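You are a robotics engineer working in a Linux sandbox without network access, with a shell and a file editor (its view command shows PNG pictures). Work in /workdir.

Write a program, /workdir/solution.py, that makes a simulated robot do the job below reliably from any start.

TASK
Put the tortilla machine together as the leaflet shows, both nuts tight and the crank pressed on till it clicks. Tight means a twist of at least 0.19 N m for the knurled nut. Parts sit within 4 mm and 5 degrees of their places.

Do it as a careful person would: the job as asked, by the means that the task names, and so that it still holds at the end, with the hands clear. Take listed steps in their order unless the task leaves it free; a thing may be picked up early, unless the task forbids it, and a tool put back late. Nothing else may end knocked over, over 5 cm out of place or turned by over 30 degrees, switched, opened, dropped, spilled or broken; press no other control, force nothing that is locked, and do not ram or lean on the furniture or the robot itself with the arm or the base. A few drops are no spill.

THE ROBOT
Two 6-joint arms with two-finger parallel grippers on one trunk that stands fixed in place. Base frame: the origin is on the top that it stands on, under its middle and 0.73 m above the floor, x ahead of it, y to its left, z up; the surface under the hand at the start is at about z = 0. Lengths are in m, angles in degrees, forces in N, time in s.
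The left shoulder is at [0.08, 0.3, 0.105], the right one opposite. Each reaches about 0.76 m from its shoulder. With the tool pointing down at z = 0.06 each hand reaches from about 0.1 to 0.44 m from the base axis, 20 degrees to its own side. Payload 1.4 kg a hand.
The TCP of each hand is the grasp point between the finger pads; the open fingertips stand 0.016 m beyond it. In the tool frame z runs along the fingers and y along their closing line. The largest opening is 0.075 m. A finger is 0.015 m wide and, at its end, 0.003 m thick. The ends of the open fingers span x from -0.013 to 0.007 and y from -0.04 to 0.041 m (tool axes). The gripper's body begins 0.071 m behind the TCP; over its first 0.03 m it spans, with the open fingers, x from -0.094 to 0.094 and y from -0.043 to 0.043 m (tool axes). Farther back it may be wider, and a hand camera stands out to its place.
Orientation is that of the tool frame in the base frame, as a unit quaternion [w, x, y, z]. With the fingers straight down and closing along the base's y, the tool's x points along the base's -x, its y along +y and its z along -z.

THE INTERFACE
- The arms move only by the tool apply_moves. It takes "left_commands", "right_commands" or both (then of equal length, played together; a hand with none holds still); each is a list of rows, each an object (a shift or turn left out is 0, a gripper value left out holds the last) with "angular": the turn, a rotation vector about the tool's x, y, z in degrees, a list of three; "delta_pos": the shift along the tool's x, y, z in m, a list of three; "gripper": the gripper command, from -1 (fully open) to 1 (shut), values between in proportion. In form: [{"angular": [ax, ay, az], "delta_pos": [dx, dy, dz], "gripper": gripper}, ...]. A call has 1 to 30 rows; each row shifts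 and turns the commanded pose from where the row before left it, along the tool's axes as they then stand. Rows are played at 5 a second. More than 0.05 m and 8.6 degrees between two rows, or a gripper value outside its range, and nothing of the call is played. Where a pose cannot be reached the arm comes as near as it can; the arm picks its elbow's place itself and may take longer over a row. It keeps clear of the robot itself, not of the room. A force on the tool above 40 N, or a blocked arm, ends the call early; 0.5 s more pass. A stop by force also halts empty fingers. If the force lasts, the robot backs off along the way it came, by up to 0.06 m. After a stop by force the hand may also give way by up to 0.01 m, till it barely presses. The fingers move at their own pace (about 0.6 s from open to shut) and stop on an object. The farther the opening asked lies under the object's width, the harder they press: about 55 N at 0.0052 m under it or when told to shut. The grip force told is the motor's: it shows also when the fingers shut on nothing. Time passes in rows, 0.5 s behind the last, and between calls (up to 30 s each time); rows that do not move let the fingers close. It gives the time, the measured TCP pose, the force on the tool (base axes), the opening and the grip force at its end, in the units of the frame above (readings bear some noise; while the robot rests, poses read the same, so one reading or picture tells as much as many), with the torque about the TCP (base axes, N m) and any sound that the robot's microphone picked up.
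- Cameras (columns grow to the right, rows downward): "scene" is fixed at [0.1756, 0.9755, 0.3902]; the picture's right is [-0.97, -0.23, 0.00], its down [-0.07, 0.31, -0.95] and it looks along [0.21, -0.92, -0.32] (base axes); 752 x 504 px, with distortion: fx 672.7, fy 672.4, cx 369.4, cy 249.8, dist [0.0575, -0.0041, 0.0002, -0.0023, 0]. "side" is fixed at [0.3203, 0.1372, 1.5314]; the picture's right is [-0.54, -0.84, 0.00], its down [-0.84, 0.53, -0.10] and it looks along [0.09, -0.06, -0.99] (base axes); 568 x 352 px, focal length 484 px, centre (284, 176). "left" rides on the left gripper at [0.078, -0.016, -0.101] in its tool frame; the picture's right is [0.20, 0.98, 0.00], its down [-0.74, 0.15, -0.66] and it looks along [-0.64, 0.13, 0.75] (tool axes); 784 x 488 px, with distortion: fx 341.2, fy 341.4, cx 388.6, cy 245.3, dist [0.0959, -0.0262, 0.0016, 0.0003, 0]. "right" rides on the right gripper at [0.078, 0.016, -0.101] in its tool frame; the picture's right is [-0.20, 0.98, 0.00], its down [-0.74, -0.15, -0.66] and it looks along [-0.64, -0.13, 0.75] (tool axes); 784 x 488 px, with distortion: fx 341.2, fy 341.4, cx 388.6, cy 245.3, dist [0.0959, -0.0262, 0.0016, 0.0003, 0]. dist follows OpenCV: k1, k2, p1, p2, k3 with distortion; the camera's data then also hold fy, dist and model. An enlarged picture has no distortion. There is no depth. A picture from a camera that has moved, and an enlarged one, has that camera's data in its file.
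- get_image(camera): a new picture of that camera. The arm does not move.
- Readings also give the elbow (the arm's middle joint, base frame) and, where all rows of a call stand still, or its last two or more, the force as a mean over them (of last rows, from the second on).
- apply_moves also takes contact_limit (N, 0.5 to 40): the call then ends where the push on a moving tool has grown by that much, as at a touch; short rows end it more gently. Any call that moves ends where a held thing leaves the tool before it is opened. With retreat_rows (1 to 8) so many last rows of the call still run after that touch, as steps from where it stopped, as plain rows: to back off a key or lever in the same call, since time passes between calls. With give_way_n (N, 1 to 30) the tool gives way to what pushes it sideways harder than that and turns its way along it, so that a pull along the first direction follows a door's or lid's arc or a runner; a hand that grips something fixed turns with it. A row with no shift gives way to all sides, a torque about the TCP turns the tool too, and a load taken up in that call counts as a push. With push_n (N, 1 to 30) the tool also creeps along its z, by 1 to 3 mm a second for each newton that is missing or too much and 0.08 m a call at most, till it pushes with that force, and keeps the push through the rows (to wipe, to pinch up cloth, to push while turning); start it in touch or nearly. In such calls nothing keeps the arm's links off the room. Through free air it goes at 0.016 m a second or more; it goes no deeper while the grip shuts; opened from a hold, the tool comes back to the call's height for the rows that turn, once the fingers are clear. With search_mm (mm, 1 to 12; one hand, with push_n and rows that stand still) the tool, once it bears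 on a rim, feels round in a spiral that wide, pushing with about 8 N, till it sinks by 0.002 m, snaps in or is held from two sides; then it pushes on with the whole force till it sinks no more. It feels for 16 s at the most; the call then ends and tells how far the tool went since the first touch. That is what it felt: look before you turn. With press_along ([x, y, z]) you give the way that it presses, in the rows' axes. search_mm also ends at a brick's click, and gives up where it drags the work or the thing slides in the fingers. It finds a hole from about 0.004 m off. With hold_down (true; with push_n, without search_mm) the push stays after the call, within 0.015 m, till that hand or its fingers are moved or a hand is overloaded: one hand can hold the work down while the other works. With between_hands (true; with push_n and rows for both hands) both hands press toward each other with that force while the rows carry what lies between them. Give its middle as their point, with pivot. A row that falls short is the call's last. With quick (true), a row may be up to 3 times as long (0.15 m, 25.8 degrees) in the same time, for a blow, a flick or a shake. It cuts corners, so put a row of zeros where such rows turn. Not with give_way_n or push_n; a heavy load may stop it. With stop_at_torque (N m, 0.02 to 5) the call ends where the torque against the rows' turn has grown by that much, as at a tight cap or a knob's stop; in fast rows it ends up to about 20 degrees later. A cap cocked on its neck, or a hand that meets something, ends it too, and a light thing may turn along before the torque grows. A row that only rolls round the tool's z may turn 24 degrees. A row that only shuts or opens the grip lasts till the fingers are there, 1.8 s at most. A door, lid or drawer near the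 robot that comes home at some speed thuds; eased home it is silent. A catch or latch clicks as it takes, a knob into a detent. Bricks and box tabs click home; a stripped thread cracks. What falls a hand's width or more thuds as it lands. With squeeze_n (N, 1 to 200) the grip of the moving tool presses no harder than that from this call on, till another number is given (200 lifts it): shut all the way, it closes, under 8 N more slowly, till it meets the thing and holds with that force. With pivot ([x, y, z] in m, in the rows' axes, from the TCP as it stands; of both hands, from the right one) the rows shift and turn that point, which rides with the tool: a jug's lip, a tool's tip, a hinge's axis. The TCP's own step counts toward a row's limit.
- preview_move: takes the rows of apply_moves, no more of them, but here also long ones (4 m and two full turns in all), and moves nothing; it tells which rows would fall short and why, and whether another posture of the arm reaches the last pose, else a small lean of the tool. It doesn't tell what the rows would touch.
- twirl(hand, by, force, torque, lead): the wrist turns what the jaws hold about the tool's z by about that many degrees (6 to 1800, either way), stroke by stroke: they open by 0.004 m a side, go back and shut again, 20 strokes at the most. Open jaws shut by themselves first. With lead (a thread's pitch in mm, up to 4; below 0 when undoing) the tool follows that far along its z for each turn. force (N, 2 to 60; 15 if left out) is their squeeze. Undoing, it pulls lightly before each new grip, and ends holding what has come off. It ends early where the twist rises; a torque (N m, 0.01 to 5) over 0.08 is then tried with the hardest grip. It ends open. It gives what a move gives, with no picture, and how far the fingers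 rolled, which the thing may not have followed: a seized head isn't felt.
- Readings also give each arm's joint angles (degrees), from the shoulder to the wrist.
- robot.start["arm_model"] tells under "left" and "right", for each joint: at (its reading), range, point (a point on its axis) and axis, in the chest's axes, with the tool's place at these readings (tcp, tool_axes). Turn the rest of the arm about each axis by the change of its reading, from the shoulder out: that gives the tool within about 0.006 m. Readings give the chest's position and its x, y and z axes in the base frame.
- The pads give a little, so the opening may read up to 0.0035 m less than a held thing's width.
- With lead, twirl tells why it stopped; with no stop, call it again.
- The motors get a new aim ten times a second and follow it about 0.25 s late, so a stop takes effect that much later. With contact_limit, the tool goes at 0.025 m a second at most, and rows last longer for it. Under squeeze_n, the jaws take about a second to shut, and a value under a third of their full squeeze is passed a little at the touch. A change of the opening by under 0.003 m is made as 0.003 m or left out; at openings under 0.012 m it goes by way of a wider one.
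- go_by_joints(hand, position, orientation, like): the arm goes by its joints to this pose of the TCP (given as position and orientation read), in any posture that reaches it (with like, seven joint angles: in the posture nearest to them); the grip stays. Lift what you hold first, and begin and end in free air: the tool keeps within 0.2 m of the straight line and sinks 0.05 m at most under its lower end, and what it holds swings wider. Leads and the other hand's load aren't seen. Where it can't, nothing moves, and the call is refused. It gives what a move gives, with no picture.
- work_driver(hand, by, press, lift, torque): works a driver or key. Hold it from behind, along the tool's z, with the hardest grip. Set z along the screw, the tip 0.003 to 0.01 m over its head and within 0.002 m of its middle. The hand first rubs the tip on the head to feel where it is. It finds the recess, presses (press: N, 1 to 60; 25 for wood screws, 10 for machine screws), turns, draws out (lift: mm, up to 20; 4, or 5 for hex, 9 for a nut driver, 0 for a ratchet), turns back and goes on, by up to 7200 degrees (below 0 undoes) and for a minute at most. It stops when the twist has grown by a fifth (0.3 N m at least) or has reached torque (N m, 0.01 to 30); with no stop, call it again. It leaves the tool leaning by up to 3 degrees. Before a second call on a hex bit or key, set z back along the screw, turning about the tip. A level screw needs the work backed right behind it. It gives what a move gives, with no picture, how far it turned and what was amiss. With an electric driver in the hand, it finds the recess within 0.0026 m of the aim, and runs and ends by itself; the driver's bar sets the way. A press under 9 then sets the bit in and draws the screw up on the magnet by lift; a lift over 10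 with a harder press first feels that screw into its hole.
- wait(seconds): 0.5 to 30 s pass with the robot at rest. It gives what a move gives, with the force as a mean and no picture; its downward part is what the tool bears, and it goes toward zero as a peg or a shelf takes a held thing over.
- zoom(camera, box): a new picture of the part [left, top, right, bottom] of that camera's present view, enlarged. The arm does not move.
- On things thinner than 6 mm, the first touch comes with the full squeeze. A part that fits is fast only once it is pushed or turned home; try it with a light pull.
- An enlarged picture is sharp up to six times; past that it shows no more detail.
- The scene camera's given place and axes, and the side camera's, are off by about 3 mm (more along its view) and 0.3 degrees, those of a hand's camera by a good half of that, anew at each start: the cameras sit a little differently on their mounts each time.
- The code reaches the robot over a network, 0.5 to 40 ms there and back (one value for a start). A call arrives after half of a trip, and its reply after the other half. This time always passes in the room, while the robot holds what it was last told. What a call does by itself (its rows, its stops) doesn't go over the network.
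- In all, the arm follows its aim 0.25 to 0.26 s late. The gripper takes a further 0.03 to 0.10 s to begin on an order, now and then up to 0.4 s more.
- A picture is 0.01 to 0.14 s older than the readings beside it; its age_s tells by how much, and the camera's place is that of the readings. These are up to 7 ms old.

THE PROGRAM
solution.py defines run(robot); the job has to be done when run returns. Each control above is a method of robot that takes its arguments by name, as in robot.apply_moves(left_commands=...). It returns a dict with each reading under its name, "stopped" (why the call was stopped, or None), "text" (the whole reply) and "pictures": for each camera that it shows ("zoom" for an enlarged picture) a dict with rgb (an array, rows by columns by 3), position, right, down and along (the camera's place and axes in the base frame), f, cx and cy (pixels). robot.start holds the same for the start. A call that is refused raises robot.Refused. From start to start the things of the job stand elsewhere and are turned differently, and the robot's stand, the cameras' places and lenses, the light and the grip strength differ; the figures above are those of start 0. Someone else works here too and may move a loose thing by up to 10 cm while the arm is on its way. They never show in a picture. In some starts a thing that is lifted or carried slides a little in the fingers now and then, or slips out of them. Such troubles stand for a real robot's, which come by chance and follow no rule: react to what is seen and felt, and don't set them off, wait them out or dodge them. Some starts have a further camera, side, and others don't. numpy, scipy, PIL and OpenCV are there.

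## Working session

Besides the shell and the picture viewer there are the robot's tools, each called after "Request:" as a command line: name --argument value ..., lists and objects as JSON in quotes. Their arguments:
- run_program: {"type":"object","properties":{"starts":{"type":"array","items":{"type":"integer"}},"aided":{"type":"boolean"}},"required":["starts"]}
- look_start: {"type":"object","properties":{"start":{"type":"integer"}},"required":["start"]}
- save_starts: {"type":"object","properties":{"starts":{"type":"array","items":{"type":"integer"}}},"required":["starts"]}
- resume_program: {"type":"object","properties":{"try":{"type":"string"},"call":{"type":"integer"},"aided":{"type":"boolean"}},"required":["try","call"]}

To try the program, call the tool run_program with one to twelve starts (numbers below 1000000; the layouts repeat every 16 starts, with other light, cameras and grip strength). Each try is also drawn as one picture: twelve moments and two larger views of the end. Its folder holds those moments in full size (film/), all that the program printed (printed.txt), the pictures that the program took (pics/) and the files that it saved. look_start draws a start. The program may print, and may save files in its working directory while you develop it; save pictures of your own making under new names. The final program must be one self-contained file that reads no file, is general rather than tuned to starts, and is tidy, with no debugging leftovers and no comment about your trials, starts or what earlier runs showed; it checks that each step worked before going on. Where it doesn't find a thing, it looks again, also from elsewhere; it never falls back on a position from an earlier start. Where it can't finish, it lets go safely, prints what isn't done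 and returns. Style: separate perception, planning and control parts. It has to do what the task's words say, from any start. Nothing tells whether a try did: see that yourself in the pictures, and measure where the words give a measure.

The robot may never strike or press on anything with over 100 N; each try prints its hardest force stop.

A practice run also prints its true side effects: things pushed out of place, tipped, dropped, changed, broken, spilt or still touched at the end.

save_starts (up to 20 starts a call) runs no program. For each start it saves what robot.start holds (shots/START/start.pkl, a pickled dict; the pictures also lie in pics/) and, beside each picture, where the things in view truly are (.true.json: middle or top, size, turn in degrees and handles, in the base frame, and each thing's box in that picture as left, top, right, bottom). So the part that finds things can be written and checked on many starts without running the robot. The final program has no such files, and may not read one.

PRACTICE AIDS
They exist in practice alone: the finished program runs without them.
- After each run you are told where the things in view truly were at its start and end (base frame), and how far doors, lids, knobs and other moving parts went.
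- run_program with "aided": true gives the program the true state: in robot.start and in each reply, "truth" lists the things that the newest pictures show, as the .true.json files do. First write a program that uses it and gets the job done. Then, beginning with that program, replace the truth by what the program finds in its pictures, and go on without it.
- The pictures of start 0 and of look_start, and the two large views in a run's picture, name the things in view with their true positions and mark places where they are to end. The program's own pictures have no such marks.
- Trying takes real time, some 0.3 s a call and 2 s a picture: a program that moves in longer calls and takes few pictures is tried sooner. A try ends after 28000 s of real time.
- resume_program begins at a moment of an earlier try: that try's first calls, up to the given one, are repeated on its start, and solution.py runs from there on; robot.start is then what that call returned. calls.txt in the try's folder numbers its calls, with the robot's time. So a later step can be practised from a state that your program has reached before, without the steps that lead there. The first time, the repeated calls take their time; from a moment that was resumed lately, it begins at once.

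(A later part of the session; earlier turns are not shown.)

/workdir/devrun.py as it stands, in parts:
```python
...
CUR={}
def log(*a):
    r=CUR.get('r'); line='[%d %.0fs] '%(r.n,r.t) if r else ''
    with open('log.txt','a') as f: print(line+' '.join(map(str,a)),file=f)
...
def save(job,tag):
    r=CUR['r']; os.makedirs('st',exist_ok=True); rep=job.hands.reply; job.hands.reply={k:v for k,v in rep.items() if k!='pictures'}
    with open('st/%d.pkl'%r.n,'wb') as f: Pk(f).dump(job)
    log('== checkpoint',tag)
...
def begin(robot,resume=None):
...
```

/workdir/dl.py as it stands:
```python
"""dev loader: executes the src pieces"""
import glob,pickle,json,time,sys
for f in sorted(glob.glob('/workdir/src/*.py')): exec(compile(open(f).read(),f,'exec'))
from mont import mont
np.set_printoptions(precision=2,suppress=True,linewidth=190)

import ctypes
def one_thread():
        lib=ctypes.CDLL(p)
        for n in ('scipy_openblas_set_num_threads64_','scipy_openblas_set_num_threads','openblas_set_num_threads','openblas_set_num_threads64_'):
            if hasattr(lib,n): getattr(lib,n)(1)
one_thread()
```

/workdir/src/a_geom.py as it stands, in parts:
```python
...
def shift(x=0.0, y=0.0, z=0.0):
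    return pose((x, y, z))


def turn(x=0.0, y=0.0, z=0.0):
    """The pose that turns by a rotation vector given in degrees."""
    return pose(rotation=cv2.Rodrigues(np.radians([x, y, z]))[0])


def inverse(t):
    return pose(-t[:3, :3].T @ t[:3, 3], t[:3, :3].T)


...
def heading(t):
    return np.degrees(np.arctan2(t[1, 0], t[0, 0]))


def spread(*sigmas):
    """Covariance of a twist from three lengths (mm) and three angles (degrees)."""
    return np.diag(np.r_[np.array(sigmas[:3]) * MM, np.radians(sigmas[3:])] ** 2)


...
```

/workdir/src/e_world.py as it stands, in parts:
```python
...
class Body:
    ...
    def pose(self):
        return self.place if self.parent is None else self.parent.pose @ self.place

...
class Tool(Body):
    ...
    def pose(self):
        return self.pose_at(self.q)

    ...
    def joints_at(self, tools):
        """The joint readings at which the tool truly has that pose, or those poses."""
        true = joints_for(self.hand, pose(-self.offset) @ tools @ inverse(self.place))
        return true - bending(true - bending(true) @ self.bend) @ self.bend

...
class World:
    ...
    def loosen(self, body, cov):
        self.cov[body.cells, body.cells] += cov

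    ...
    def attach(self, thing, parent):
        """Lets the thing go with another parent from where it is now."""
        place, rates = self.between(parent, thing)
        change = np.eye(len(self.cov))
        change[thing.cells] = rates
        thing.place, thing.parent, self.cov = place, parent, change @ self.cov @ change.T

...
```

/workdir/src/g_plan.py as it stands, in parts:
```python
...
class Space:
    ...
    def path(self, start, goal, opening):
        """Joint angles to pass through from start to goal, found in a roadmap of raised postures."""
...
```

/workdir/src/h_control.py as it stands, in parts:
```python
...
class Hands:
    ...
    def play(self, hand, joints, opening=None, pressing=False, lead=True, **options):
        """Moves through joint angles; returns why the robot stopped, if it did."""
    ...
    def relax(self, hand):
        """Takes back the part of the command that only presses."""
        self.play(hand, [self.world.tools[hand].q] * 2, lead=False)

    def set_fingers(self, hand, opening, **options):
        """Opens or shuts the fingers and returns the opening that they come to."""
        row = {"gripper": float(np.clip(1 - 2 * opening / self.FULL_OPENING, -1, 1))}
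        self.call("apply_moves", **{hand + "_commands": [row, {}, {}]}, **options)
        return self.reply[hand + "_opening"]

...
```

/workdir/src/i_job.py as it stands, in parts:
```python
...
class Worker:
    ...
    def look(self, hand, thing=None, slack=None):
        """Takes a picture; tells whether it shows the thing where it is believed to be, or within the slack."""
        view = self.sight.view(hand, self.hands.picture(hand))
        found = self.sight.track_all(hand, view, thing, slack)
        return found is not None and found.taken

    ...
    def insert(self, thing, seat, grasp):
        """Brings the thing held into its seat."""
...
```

```bash
cd /workdir; cat runs/017_start0/log.txt | cut -c1-700; ls runs/017_start0/ov
```

```text
[201 0s] 60
[203 378s]  look l nut merit 0.86  moved (-6.4 -2.3 0.0|-0.0 0.1 0.5) at (-42.0 165.9 7.9|0.4 -0.7 1.4) s(0.5 0.6 0.3|0.7 0.8 4.6) frame 0.55
[205 380s]  look l nut merit 0.87  moved (-0.4 0.2 -0.0|-0.1 -0.0 -0.3) at (-42.4 166.1 7.9|0.3 -0.8 1.1) s(0.4 0.5 0.3|0.6 0.7 4.1) frame 0.70
[207 381s]  look l nut merit 0.90  moved (-0.1 -0.0 0.2|-0.0 0.1 -0.5) at (-42.5 166.1 8.0|0.2 -0.7 0.5) s(0.3 0.4 0.3|0.6 0.6 3.6) frame 0.71
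[207 381s] approach nut left c1.5 rel0.0 w24.8 (0.0 5.5 19.2|116.4 116.4 -20.5)
[210 387s]  fingers l 0.0 -> 23.8 F 54.5
[212 388s]  look l nut merit 0.81  moved (0.0 0.4 1.3|0.5 0.2 0.3) at (-44.0 166.5 36.1|0.8 -0.1 0.9) s(0.5 0.7 0.7|0.9 0.9 1.2) frame 0.54
[212 388s] arc 138 -30
[215 398s]  look l nut merit 0.76  moved (-1.0 -1.0 -1.0|-0.5 -0.1 0.1) at (0.6 70.1 134.0|0.1 -2.1 137.9) s(0.3 0.6 0.4|0.8 0.8 1.2) frame 0.59
[218 402s]  look l nut merit 0.77  moved (0.1 0.8 0.1|-0.1 -0.1 -0.0) at (-0.7 67.6 127.2|-0.1 -0.1 138.1) s(0.3 0.6 0.4|0.8 0.7 1.2) frame 0.74
[218 402s] == checkpoint above stud
[220 404s]  lower 13.5->4.0: 10.0 [ 2. -3.  5.]
[221 404s]  look l nut merit 0.74  moved (-0.0 0.4 -0.2|-0.1 -0.1 -0.0) at (-0.4 67.3 123.1|-1.3 0.2 138.0) s(0.2 0.5 0.4|0.7 0.7 1.2) frame 0.73
[221 404s] [{'name': 'knurled nut', 'centre': [0.428, 0.292, 0.016], 'size': [0.025, 0.025, 0.015], 'yaw': 31.0, 'tilt': 0, 'foot_top_z': [0.008, 0.023]}, {'name': 'knurled nut', 'centre': [0.324, 0.1, 0.131], 'size': [0.025, 0.025, 0.015], 'yaw': 47.0, 'tilt': 1, 'foot_top_z': [0.123, 0.138]}]
[222 407s]  wiggle True
[223 407s]  look l nut merit 0.77  moved (0.2 -1.1 0.2|-0.0 -0.0 0.1) at (0.2 68.4 119.3|-0.0 -0.1 138.2) s(0.2 0.5 0.3|0.6 0.6 1.2) frame 0.76
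[223 407s] [{'name': 'knurled nut', 'centre': [0.428, 0.292, 0.016], 'size': [0.025, 0.025, 0.015], 'yaw': 31.0, 'tilt': 0, 'foot_top_z': [0.008, 0.023]}, {'name': 'knurled nut', 'centre': [0.325, 0.101, 0.126], 'size': [0.025, 0.025, 0.015], 'yaw': 48.0, 'tilt': 0, 'foot_top_z': [0.119, 0.134]}]
[224 410s] (-1.1 1.2 -0.1|0.3 0.0 -0.1) [0.9, -2.5, 0.4] [0.11, 0.02, 0.06]
[225 411s] (-0.1 0.7 -0.0|0.1 -0.2 -0.2) [-1.1, -1.4, -1.4] [0.04, 0.04, 0.1]
[226 413s] (-0.2 0.4 -0.2|-0.0 -0.1 -0.2) [-4.5, 1.1, -2.7] [-0.06, -0.16, 0.07]
[227 415s] (-0.5 0.2 -0.7|-0.1 -0.2 0.2) [-3.8, 0.5, -2.1] [0.04, -0.24, 0.05]
[228 415s]  look l nut merit 0.83  moved (-0.4 -0.3 -0.5|0.1 0.1 -0.1) at (-0.2 68.2 119.2|-0.1 0.1 -30.4) s(0.2 0.4 0.3|0.6 0.6 1.1) frame 0.67
[228 415s] [{'name': 'knurled nut', 'centre': [0.428, 0.292, 0.016], 'size': [0.025, 0.025, 0.015], 'yaw': 31.0, 'tilt': 0, 'foot_top_z': [0.008, 0.023]}, {'name': 'knurled nut', 'centre': [0.325, 0.101, 0.126], 'size': [0.025, 0.025, 0.015], 'yaw': -121.0, 'tilt': 0, 'foot_top_z': [0.118, 0.134]}]
[229 417s] (-0.8 -0.8 -0.7|1.1 -0.1 -0.2) [-7.6, 2.7, -10.1]
[230 417s]  look l nut merit 0.84  moved (0.7 0.0 0.0|-0.1 -0.2 -0.0) at (-0.4 68.4 119.4|0.2 1.0 -30.3) s(0.2 0.4 0.3|0.5 0.5 1.1) frame 0.55
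[230 417s] [{'name': 'knurled nut', 'centre': [0.428, 0.292, 0.016], 'size': [0.025, 0.025, 0.015], 'yaw': 31.0, 'tilt': 0, 'foot_top_z': [0.008, 0.023]}, {'name': 'knurled nut', 'centre': [0.325, 0.101, 0.126], 'size': [0.025, 0.025, 0.015], 'yaw': -121.0, 'tilt': 0, 'foot_top_z': [0.119, 0.134]}]
[230 417s] t: 416.6
left_position: [0.3295, 0.1058, 0.1357]
left_orientation: [0.061, 0.862, 0.483, -0.141]
left_contact_force: [-7.6, 2.7, -10.1]
left_wrist_torque: [-0.21, -0.42, -0.01]
left_opening: 0.0238
left_gripper_force: 55.0
left_joint angles: [34.3, 14.7, 0.0, 84.3, 82.0, 72.3, -87.4]
left_elbow: [0.1318, 0.2509, 0.3599]
right_position: [0.2718, -0.4022, 0.2067]
right_orientation: [0.11, 0.219, 0.969, -0.028]
right_contact_force: [-0.6, -0.1, 0.5]
right_wrist_torque: [-0.03, 0.02, 0.05]
right_opening: 0.0
right_gripper_force: 42.0
right_joint angles: [-25.4, -7.4, 0.0, 91.8, 82.6, 90.4, -0.1]
right_elbow: [0.047, -0.2941, 0.3671]
left joints allow a turn about the tool's z of: [30.0, -210.0]
chest position: [0.0001, -0.0002, 0.105]
chest axes: [[1.0, 0.0, -0.0001], [0.0, 1.0, 0.0], [0.0001, 0.0, 1.0]]
[230 417s] == checkpoint pulled
0203.jpg
0205.jpg
0207.jpg
0212.jpg
0215.jpg
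0218.jpg
0221.jpg
0223.jpg
0228.jpg
0230.jpg
```

```bash
cd /workdir && head -3 runs/017_start0/calls.txt; tail -2 runs/017_start0/calls.txt; wc -l runs/017_start0/calls.txt
cat > solution.py <<'EOF'
import sys; sys.path.insert(0,'/workdir')
from devrun import *
@guarded
def run(robot):
    job=begin(robot,('017_start0',230)); r=CUR['r']; H=job.hands; w=job.world
    grasp,nut,angles=job.grasp; seat=job.seats[5]; hand=grasp.hand; tool=w.tools[hand]
    H.relax(hand); hold=inverse(nut.place); H.set_fingers(hand,0.031); w.attach(nut,job.frame)
    for k in range(22):
        base=pose(seat.pose(job.frame,np.eye(4))[:3,3]*[1,1,0]+nut.pose[:3,3]*[0,0,1])
        J=lambda aa,dz=0: tool.joints_at(np.array([shift(z=dz*i/len(aa))@base@turn(z=a)@hold for i,a in enumerate(aa)]))
        H.play(hand,list(J(angles[::-1]))+[J(angles)[0]])
        H.set_fingers(hand,0.0); t0=np.array(H.reply[hand+'_wrist_torque'])
        for part in np.array_split(angles,1):
            st=H.play(hand,J(part,-0.0008),pressing=True,stop_at_torque=0.3)
        e=tool.pose@inverse(hold)
        log(k,'turn at %.1f'%heading(inverse(base)@e),'of',angles[-1],H.reply[hand+'_contact_force'],t0,H.reply[hand+'_wrist_torque'])
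        H.relax(hand); H.set_fingers(hand,0.031)
        if k%2==1 or st:
            w.loosen(nut,spread(.1,.1,1.5,.1,.1,.1)); job.look(hand,nut); log([(t['centre'],t['yaw'],t['foot_top_z']) for t in r.truth if 'nut' in t['name'] and t['centre'][2]>0.1])
        if st: break
    job.grasp=(grasp,nut,angles,hold); save(job,'stop')
EOF
```

```text
1 5.0 s apply_moves
2 10.6 s apply_moves
3 16.1 s apply_moves
229 416.6 s apply_moves
230 416.6 s get_image
230 runs/017_start0/calls.txt
```

Request:
resume_program --try "017_start0" --call 230 --aided true

```text
start 0: the program ran to its end; ended at 763 s after 112 calls; force stops 0; side effects: none; picture: runs/018_start0/film.png
truly, at the start (base frame, m): tortilla machine frame middle [0.325, 0.045, 0.062], turned -90.0 degrees; white roller middle [0.375, 0.353, 0.035], turned -180.0 degrees; blue roller middle [0.295, 0.364, 0.035], turned -180.0 degrees; bearing bar middle [0.446, 0.171, 0.018], turned 153.0 degrees; bearing bar middle [0.432, 0.434, 0.022], turned -174.0 degrees; gear guard middle [0.469, 0.385, 0.058], turned 0.0 degrees; dough hopper middle [0.494, -0.234, 0.032], turned -93.0 degrees; hopper lid middle [0.462, -0.392, 0.025], turned -128.0 degrees; tortilla slide middle [0.323, -0.198, 0.023], turned -94.0 degrees; knurled nut middle [0.436, 0.292, 0.016], turned 30.0 degrees; knurled nut middle [0.289, 0.2, 0.016], turned -90.0 degrees; machine crank middle [0.315, -0.356, 0.018], turned -4.0 degrees; parts board middle [0.38, 0.315, 0.02], turned -90.0 degrees; parts board middle [0.375, -0.277, 0.004], turned -94.0 degrees; tortilla machine leaflet middle [0.625, 0.3, 0.133], turned -90.0 degrees; glass cloth middle [0.665, -0.192, 0.151], its own corners [[0.763, -0.255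, 0.049], [0.587, -0.117, 0.047], [0.576, -0.129, 0.05], [0.745, -0.27, 0.05]], 13% lying open
truly, at the end (base frame, m): tortilla machine frame middle [0.325, 0.045, 0.062], turned -90.0 degrees; white roller middle [0.349, 0.026, 0.08], turned 180.0 degrees; blue roller middle [0.302, 0.036, 0.08], turned 180.0 degrees; bearing bar middle [0.325, -0.036, 0.1], turned -89.0 degrees; bearing bar middle [0.326, 0.102, 0.099], turned 89.0 degrees; gear guard middle [0.461, 0.385, 0.058], turned 0.0 degrees; dough hopper middle [0.494, -0.234, 0.032], turned -93.0 degrees; hopper lid middle [0.462, -0.392, 0.025], turned -128.0 degrees; tortilla slide middle [0.323, -0.198, 0.023], turned -94.0 degrees; knurled nut middle [0.428, 0.292, 0.016], turned 31.0 degrees; knurled nut middle [0.325, 0.101, 0.12], turned -57.0 degrees; machine crank middle [0.315, -0.356, 0.018], turned -4.0 degrees; parts board middle [0.372, 0.315, 0.02], turned -90.0 degrees; parts board middle [0.375, -0.277, 0.004], turned -94.0 degrees; tortilla machine leaflet middle [0.625, 0.3, 0.133], turned -90.0 degrees; pot cloth middle [0.656, -0.434, 0.222], its own corners [[0.739, -0.352, 0.134], [0.563, -0.482, 0.12], [0.57, -0.512, 0.143], [0.751, -0.377, 0.127]], 14% lying open
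```

```bash
cd /workdir; cat runs/018_start0/log.txt | cut -c1-500
```

```text
[232 419s]  fingers l 31.0 -> 30.8 F 0.0
[234 427s]  fingers l 0.0 -> 23.3 F 54.8
[235 437s] 0 turn at -30.1 of -30 [-7.5, 1.4, 0.5] [-0.08  0.    0.  ] [-0.06, -0.48, 0.07]
[237 439s]  fingers l 31.0 -> 31.2 F 0.0
[239 447s]  fingers l 0.0 -> 23.3 F 54.5
[240 454s] 1 turn at -30.2 of -30 [-3.8, 0.5, 0.0] [-0.27 -0.16  0.01] [0.05, -0.15, 0.02]
[242 456s]  fingers l 31.0 -> 31.2 F 0.1
[243 456s]  look l nut merit 0.85  moved (-0.1 -0.3 -0.9|0.1 -0.1 -0.0) at (-0.2 68.4 118.3|0.2 0.7 -30.4) s(0.2 0.4 0.4|0.5 0.5 1.1) frame 0.65
[243 456s] [([0.325, 0.101, 0.125], -96.0, [0.118, 0.133])]
[245 465s]  fingers l 0.0 -> 23.3 F 54.9
[246 472s] 2 turn at -30.0 of -30 [0.7, -2.6, 1.5] [-0.2 -0.2  0. ] [0.11, -0.01, 0.02]
[248 474s]  fingers l 31.0 -> 31.2 F 0.0
[250 482s]  fingers l 0.0 -> 23.8 F 55.0
[251 489s] 3 turn at -30.3 of -30 [3.0, -1.2, 2.0] [-0.16 -0.12 -0.03] [-0.05, -0.12, 0.04]
[253 491s]  fingers l 31.0 -> 30.8 F 0.1
[254 491s]  look l nut merit 0.82  moved (-0.0 -0.2 -1.1|0.0 -0.1 -0.0) at (-0.3 68.2 117.2|0.2 0.7 -30.4) s(0.2 0.4 0.3|0.5 0.5 1.1) frame 0.59
[254 491s] [([0.325, 0.101, 0.124], -75.0, [0.117, 0.132])]
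[256 500s]  fingers l 0.0 -> 23.1 F 55.4
[257 507s] 4 turn at -29.9 of -30 [-7.4, 2.1, -1.1] [-0.11 -0.1  -0.06] [0.04, -0.42, 0.08]
[259 509s]  fingers l 31.0 -> 31.2 F 0.1
[261 517s]  fingers l 0.0 -> 23.1 F 54.7
[262 523s] 5 turn at -29.6 of -30 [2.7, -1.2, 1.5] [-0.01 -0.13  0.  ] [0.14, -0.02, 0.08]
[264 526s]  fingers l 31.0 -> 31.2 F 0.1
[265 526s]  look l nut merit 0.86  moved (0.0 -0.1 -1.0|0.0 -0.1 -0.0) at (-0.3 68.2 116.2|0.2 0.6 -30.4) s(0.2 0.3 0.3|0.5 0.5 1.1) frame 0.68
[265 526s] [([0.325, 0.101, 0.123], -51.0, [0.116, 0.131])]
[267 534s]  fingers l 0.0 -> 23.3 F 55.2
[268 542s] 6 turn at -29.7 of -30 [-2.7, 0.6, 0.2] [-0.08 -0.06  0.  ] [-0.05, -0.04, 0.05]
[270 544s]  fingers l 31.0 -> 31.2 F 0.1
[272 552s]  fingers l 0.0 -> 23.8 F 54.6
[273 558s] 7 turn at -30.0 of -30 [0.2, -2.2, 0.7] [-0.05 -0.01 -0.02] [0.11, -0.05, 0.1]
[275 561s]  fingers l 31.0 -> 30.8 F 0.1
[276 561s]  look l nut merit 0.87  moved (0.0 -0.1 -1.0|-0.0 -0.1 -0.1) at (-0.4 68.0 115.2|0.2 0.5 -30.5) s(0.2 0.3 0.3|0.4 0.5 1.1) frame 0.62
[276 561s] [([0.325, 0.101, 0.122], -30.0, [0.115, 0.13])]
[278 569s]  fingers l 0.0 -> 23.1 F 54.7
[279 576s] 8 turn at -30.2 of -30 [-4.7, 1.0, 0.4] [ 0.02  0.04 -0.01] [0.1, -0.27, 0.04]
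[281 578s]  fingers l 31.0 -> 31.2 F 0.1
[283 586s]  fingers l 0.0 -> 23.1 F 55.2
[284 596s] 9 turn at -29.8 of -30 [-6.9, 0.9, 0.3] [-0.06 -0.04 -0.01] [0.12, -0.31, 0.08]
[286 598s]  fingers l 31.0 -> 31.2 F 0.0
[287 598s]  look l nut merit 0.86  moved (0.0 -0.1 -1.0|-0.0 -0.1 -0.0) at (-0.4 67.9 114.2|0.2 0.5 -30.5) s(0.2 0.3 0.3|0.4 0.5 1.1) frame 0.65
[287 598s] [([0.325, 0.101, 0.121], -5.0, [0.114, 0.129])]
[289 606s]  fingers l 0.0 -> 23.3 F 55.1
[290 613s] 10 turn at -29.9 of -30 [-3.0, 1.1, -0.6] [0.07 0.19 0.  ] [-0.02, 0.01, 0.07]
[292 615s]  fingers l 31.0 -> 31.0 F 0.0
[294 623s]  fingers l 0.0 -> 23.8 F 55.4
[295 631s] 11 turn at -28.8 of -30 [-6.2, 0.2, -1.0] [-0.06 -0.04 -0.03] [0.06, -0.15, 0.31]
[297 634s]  fingers l 31.0 -> 31.0 F 0.1
[298 634s]  look l nut merit 0.83  moved (0.0 -0.0 -0.8|0.0 -0.0 -0.0) at (-0.4 67.9 113.4|0.2 0.5 -30.5) s(0.2 0.3 0.3|0.4 0.4 1.1) frame 0.69
[298 634s] [([0.325, 0.101, 0.12], 39.0, [0.113, 0.128])]
[300 642s]  fingers l 0.0 -> 23.3 F 55.0
[301 650s] 12 turn at -26.9 of -30 [-4.7, 0.5, -0.8] [-0.03 -0.08  0.04] [-0.02, -0.18, 0.6]
[303 652s]  fingers l 31.0 -> 30.8 F 0.0
[305 660s]  fingers l 0.0 -> 23.8 F 55.1
[306 666s] 13 turn at -26.1 of -30 [-5.9, 0.3, -0.7] [-0.03 -0.06  0.03] [0.1, -0.14, 0.68]
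[308 668s]  fingers l 31.0 -> 31.5 F 0.0
[309 668s]  look l nut merit 0.84  moved (0.0 0.0 -0.0|0.0 -0.0 0.1) at (-0.4 67.9 113.4|0.2 0.5 -30.5) s(0.2 0.3 0.3|0.4 0.4 1.1) frame 0.70
[309 668s] [([0.325, 0.101, 0.12], -45.0, [0.113, 0.128])]
[311 677s]  fingers l 0.0 -> 23.8 F 54.9
[312 683s] 14 turn at -26.6 of -30 [-4.2, 0.1, -0.3] [-0.12 -0.15  0.04] [0.09, -0.11, 0.63]
[314 686s]  fingers l 31.0 -> 31.5 F 0.0
[316 694s]  fingers l 0.0 -> 23.8 F 54.6
[317 700s] 15 turn at -26.3 of -30 [-4.5, -0.2, 0.2] [-0.16 -0.11  0.  ] [0.05, -0.26, 0.61]
[319 702s]  fingers l 31.0 -> 31.2 F 0.1
[320 702s]  look l nut merit 0.83  moved (0.0 0.0 0.0|0.0 -0.0 0.1) at (-0.4 67.9 113.4|0.2 0.4 -30.4) s(0.2 0.3 0.3|0.4 0.4 1.1) frame 0.69
[320 702s] [([0.325, 0.101, 0.12], -46.0, [0.113, 0.128])]
[322 710s]  fingers l 0.0 -> 23.8 F 54.1
[323 717s] 16 turn at -27.0 of -30 [-6.2, -0.1, -0.7] [-0.15 -0.09  0.02] [-0.1, -0.31, 0.64]
[325 719s]  fingers l 31.0 -> 31.2 F 0.1
[327 727s]  fingers l 0.0 -> 23.8 F 54.5
[328 733s] 17 turn at -26.9 of -30 [-4.3, -0.5, 0.7] [-0.08 -0.06  0.03] [-0.04, -0.16, 0.52]
[330 735s]  fingers l 31.0 -> 31.2 F 0.0
[331 735s]  look l nut merit 0.82  moved (0.0 -0.0 -0.1|0.0 -0.0 -0.0) at (-0.3 67.9 113.3|0.2 0.4 -30.4) s(0.2 0.3 0.3|0.4 0.4 1.0) frame 0.63
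[331 735s] [([0.325, 0.101, 0.12], -48.0, [0.113, 0.128])]
[333 744s]  fingers l 0.0 -> 23.8 F 55.4
[334 750s] 18 turn at -30.4 of -30 [-0.8, -2.6, 0.6] [-0.19 -0.12 -0.01] [0.02, -0.08, -0.04]
[336 752s]  fingers l 31.0 -> 31.5 F 0.0
[338 760s]  fingers l 0.0 -> 22.9 F 55.6
[339 761s] STOP apply_moves stopped in row 3 (left hand): the torque grew by the amount asked; the commanded pose is now the measured one
[339 761s] 19 turn at 138.8 of -30 [0.2, 0.7, -1.2] [ 0.   -0.09  0.06] [0.12, 0.03, 0.19]
[341 763s]  fingers l 31.0 -> 30.8 F 0.0
[342 763s]  look l nut merit 0.78  moved (-0.1 0.1 0.3|-0.0 -0.0 -0.0) at (-0.3 68.0 113.7|0.2 0.4 -30.5) s(0.2 0.3 0.3|0.4 0.4 1.0) frame 0.77
[342 763s] [([0.325, 0.101, 0.12], -57.0, [0.113, 0.128])]
[342 763s] == checkpoint stop
```

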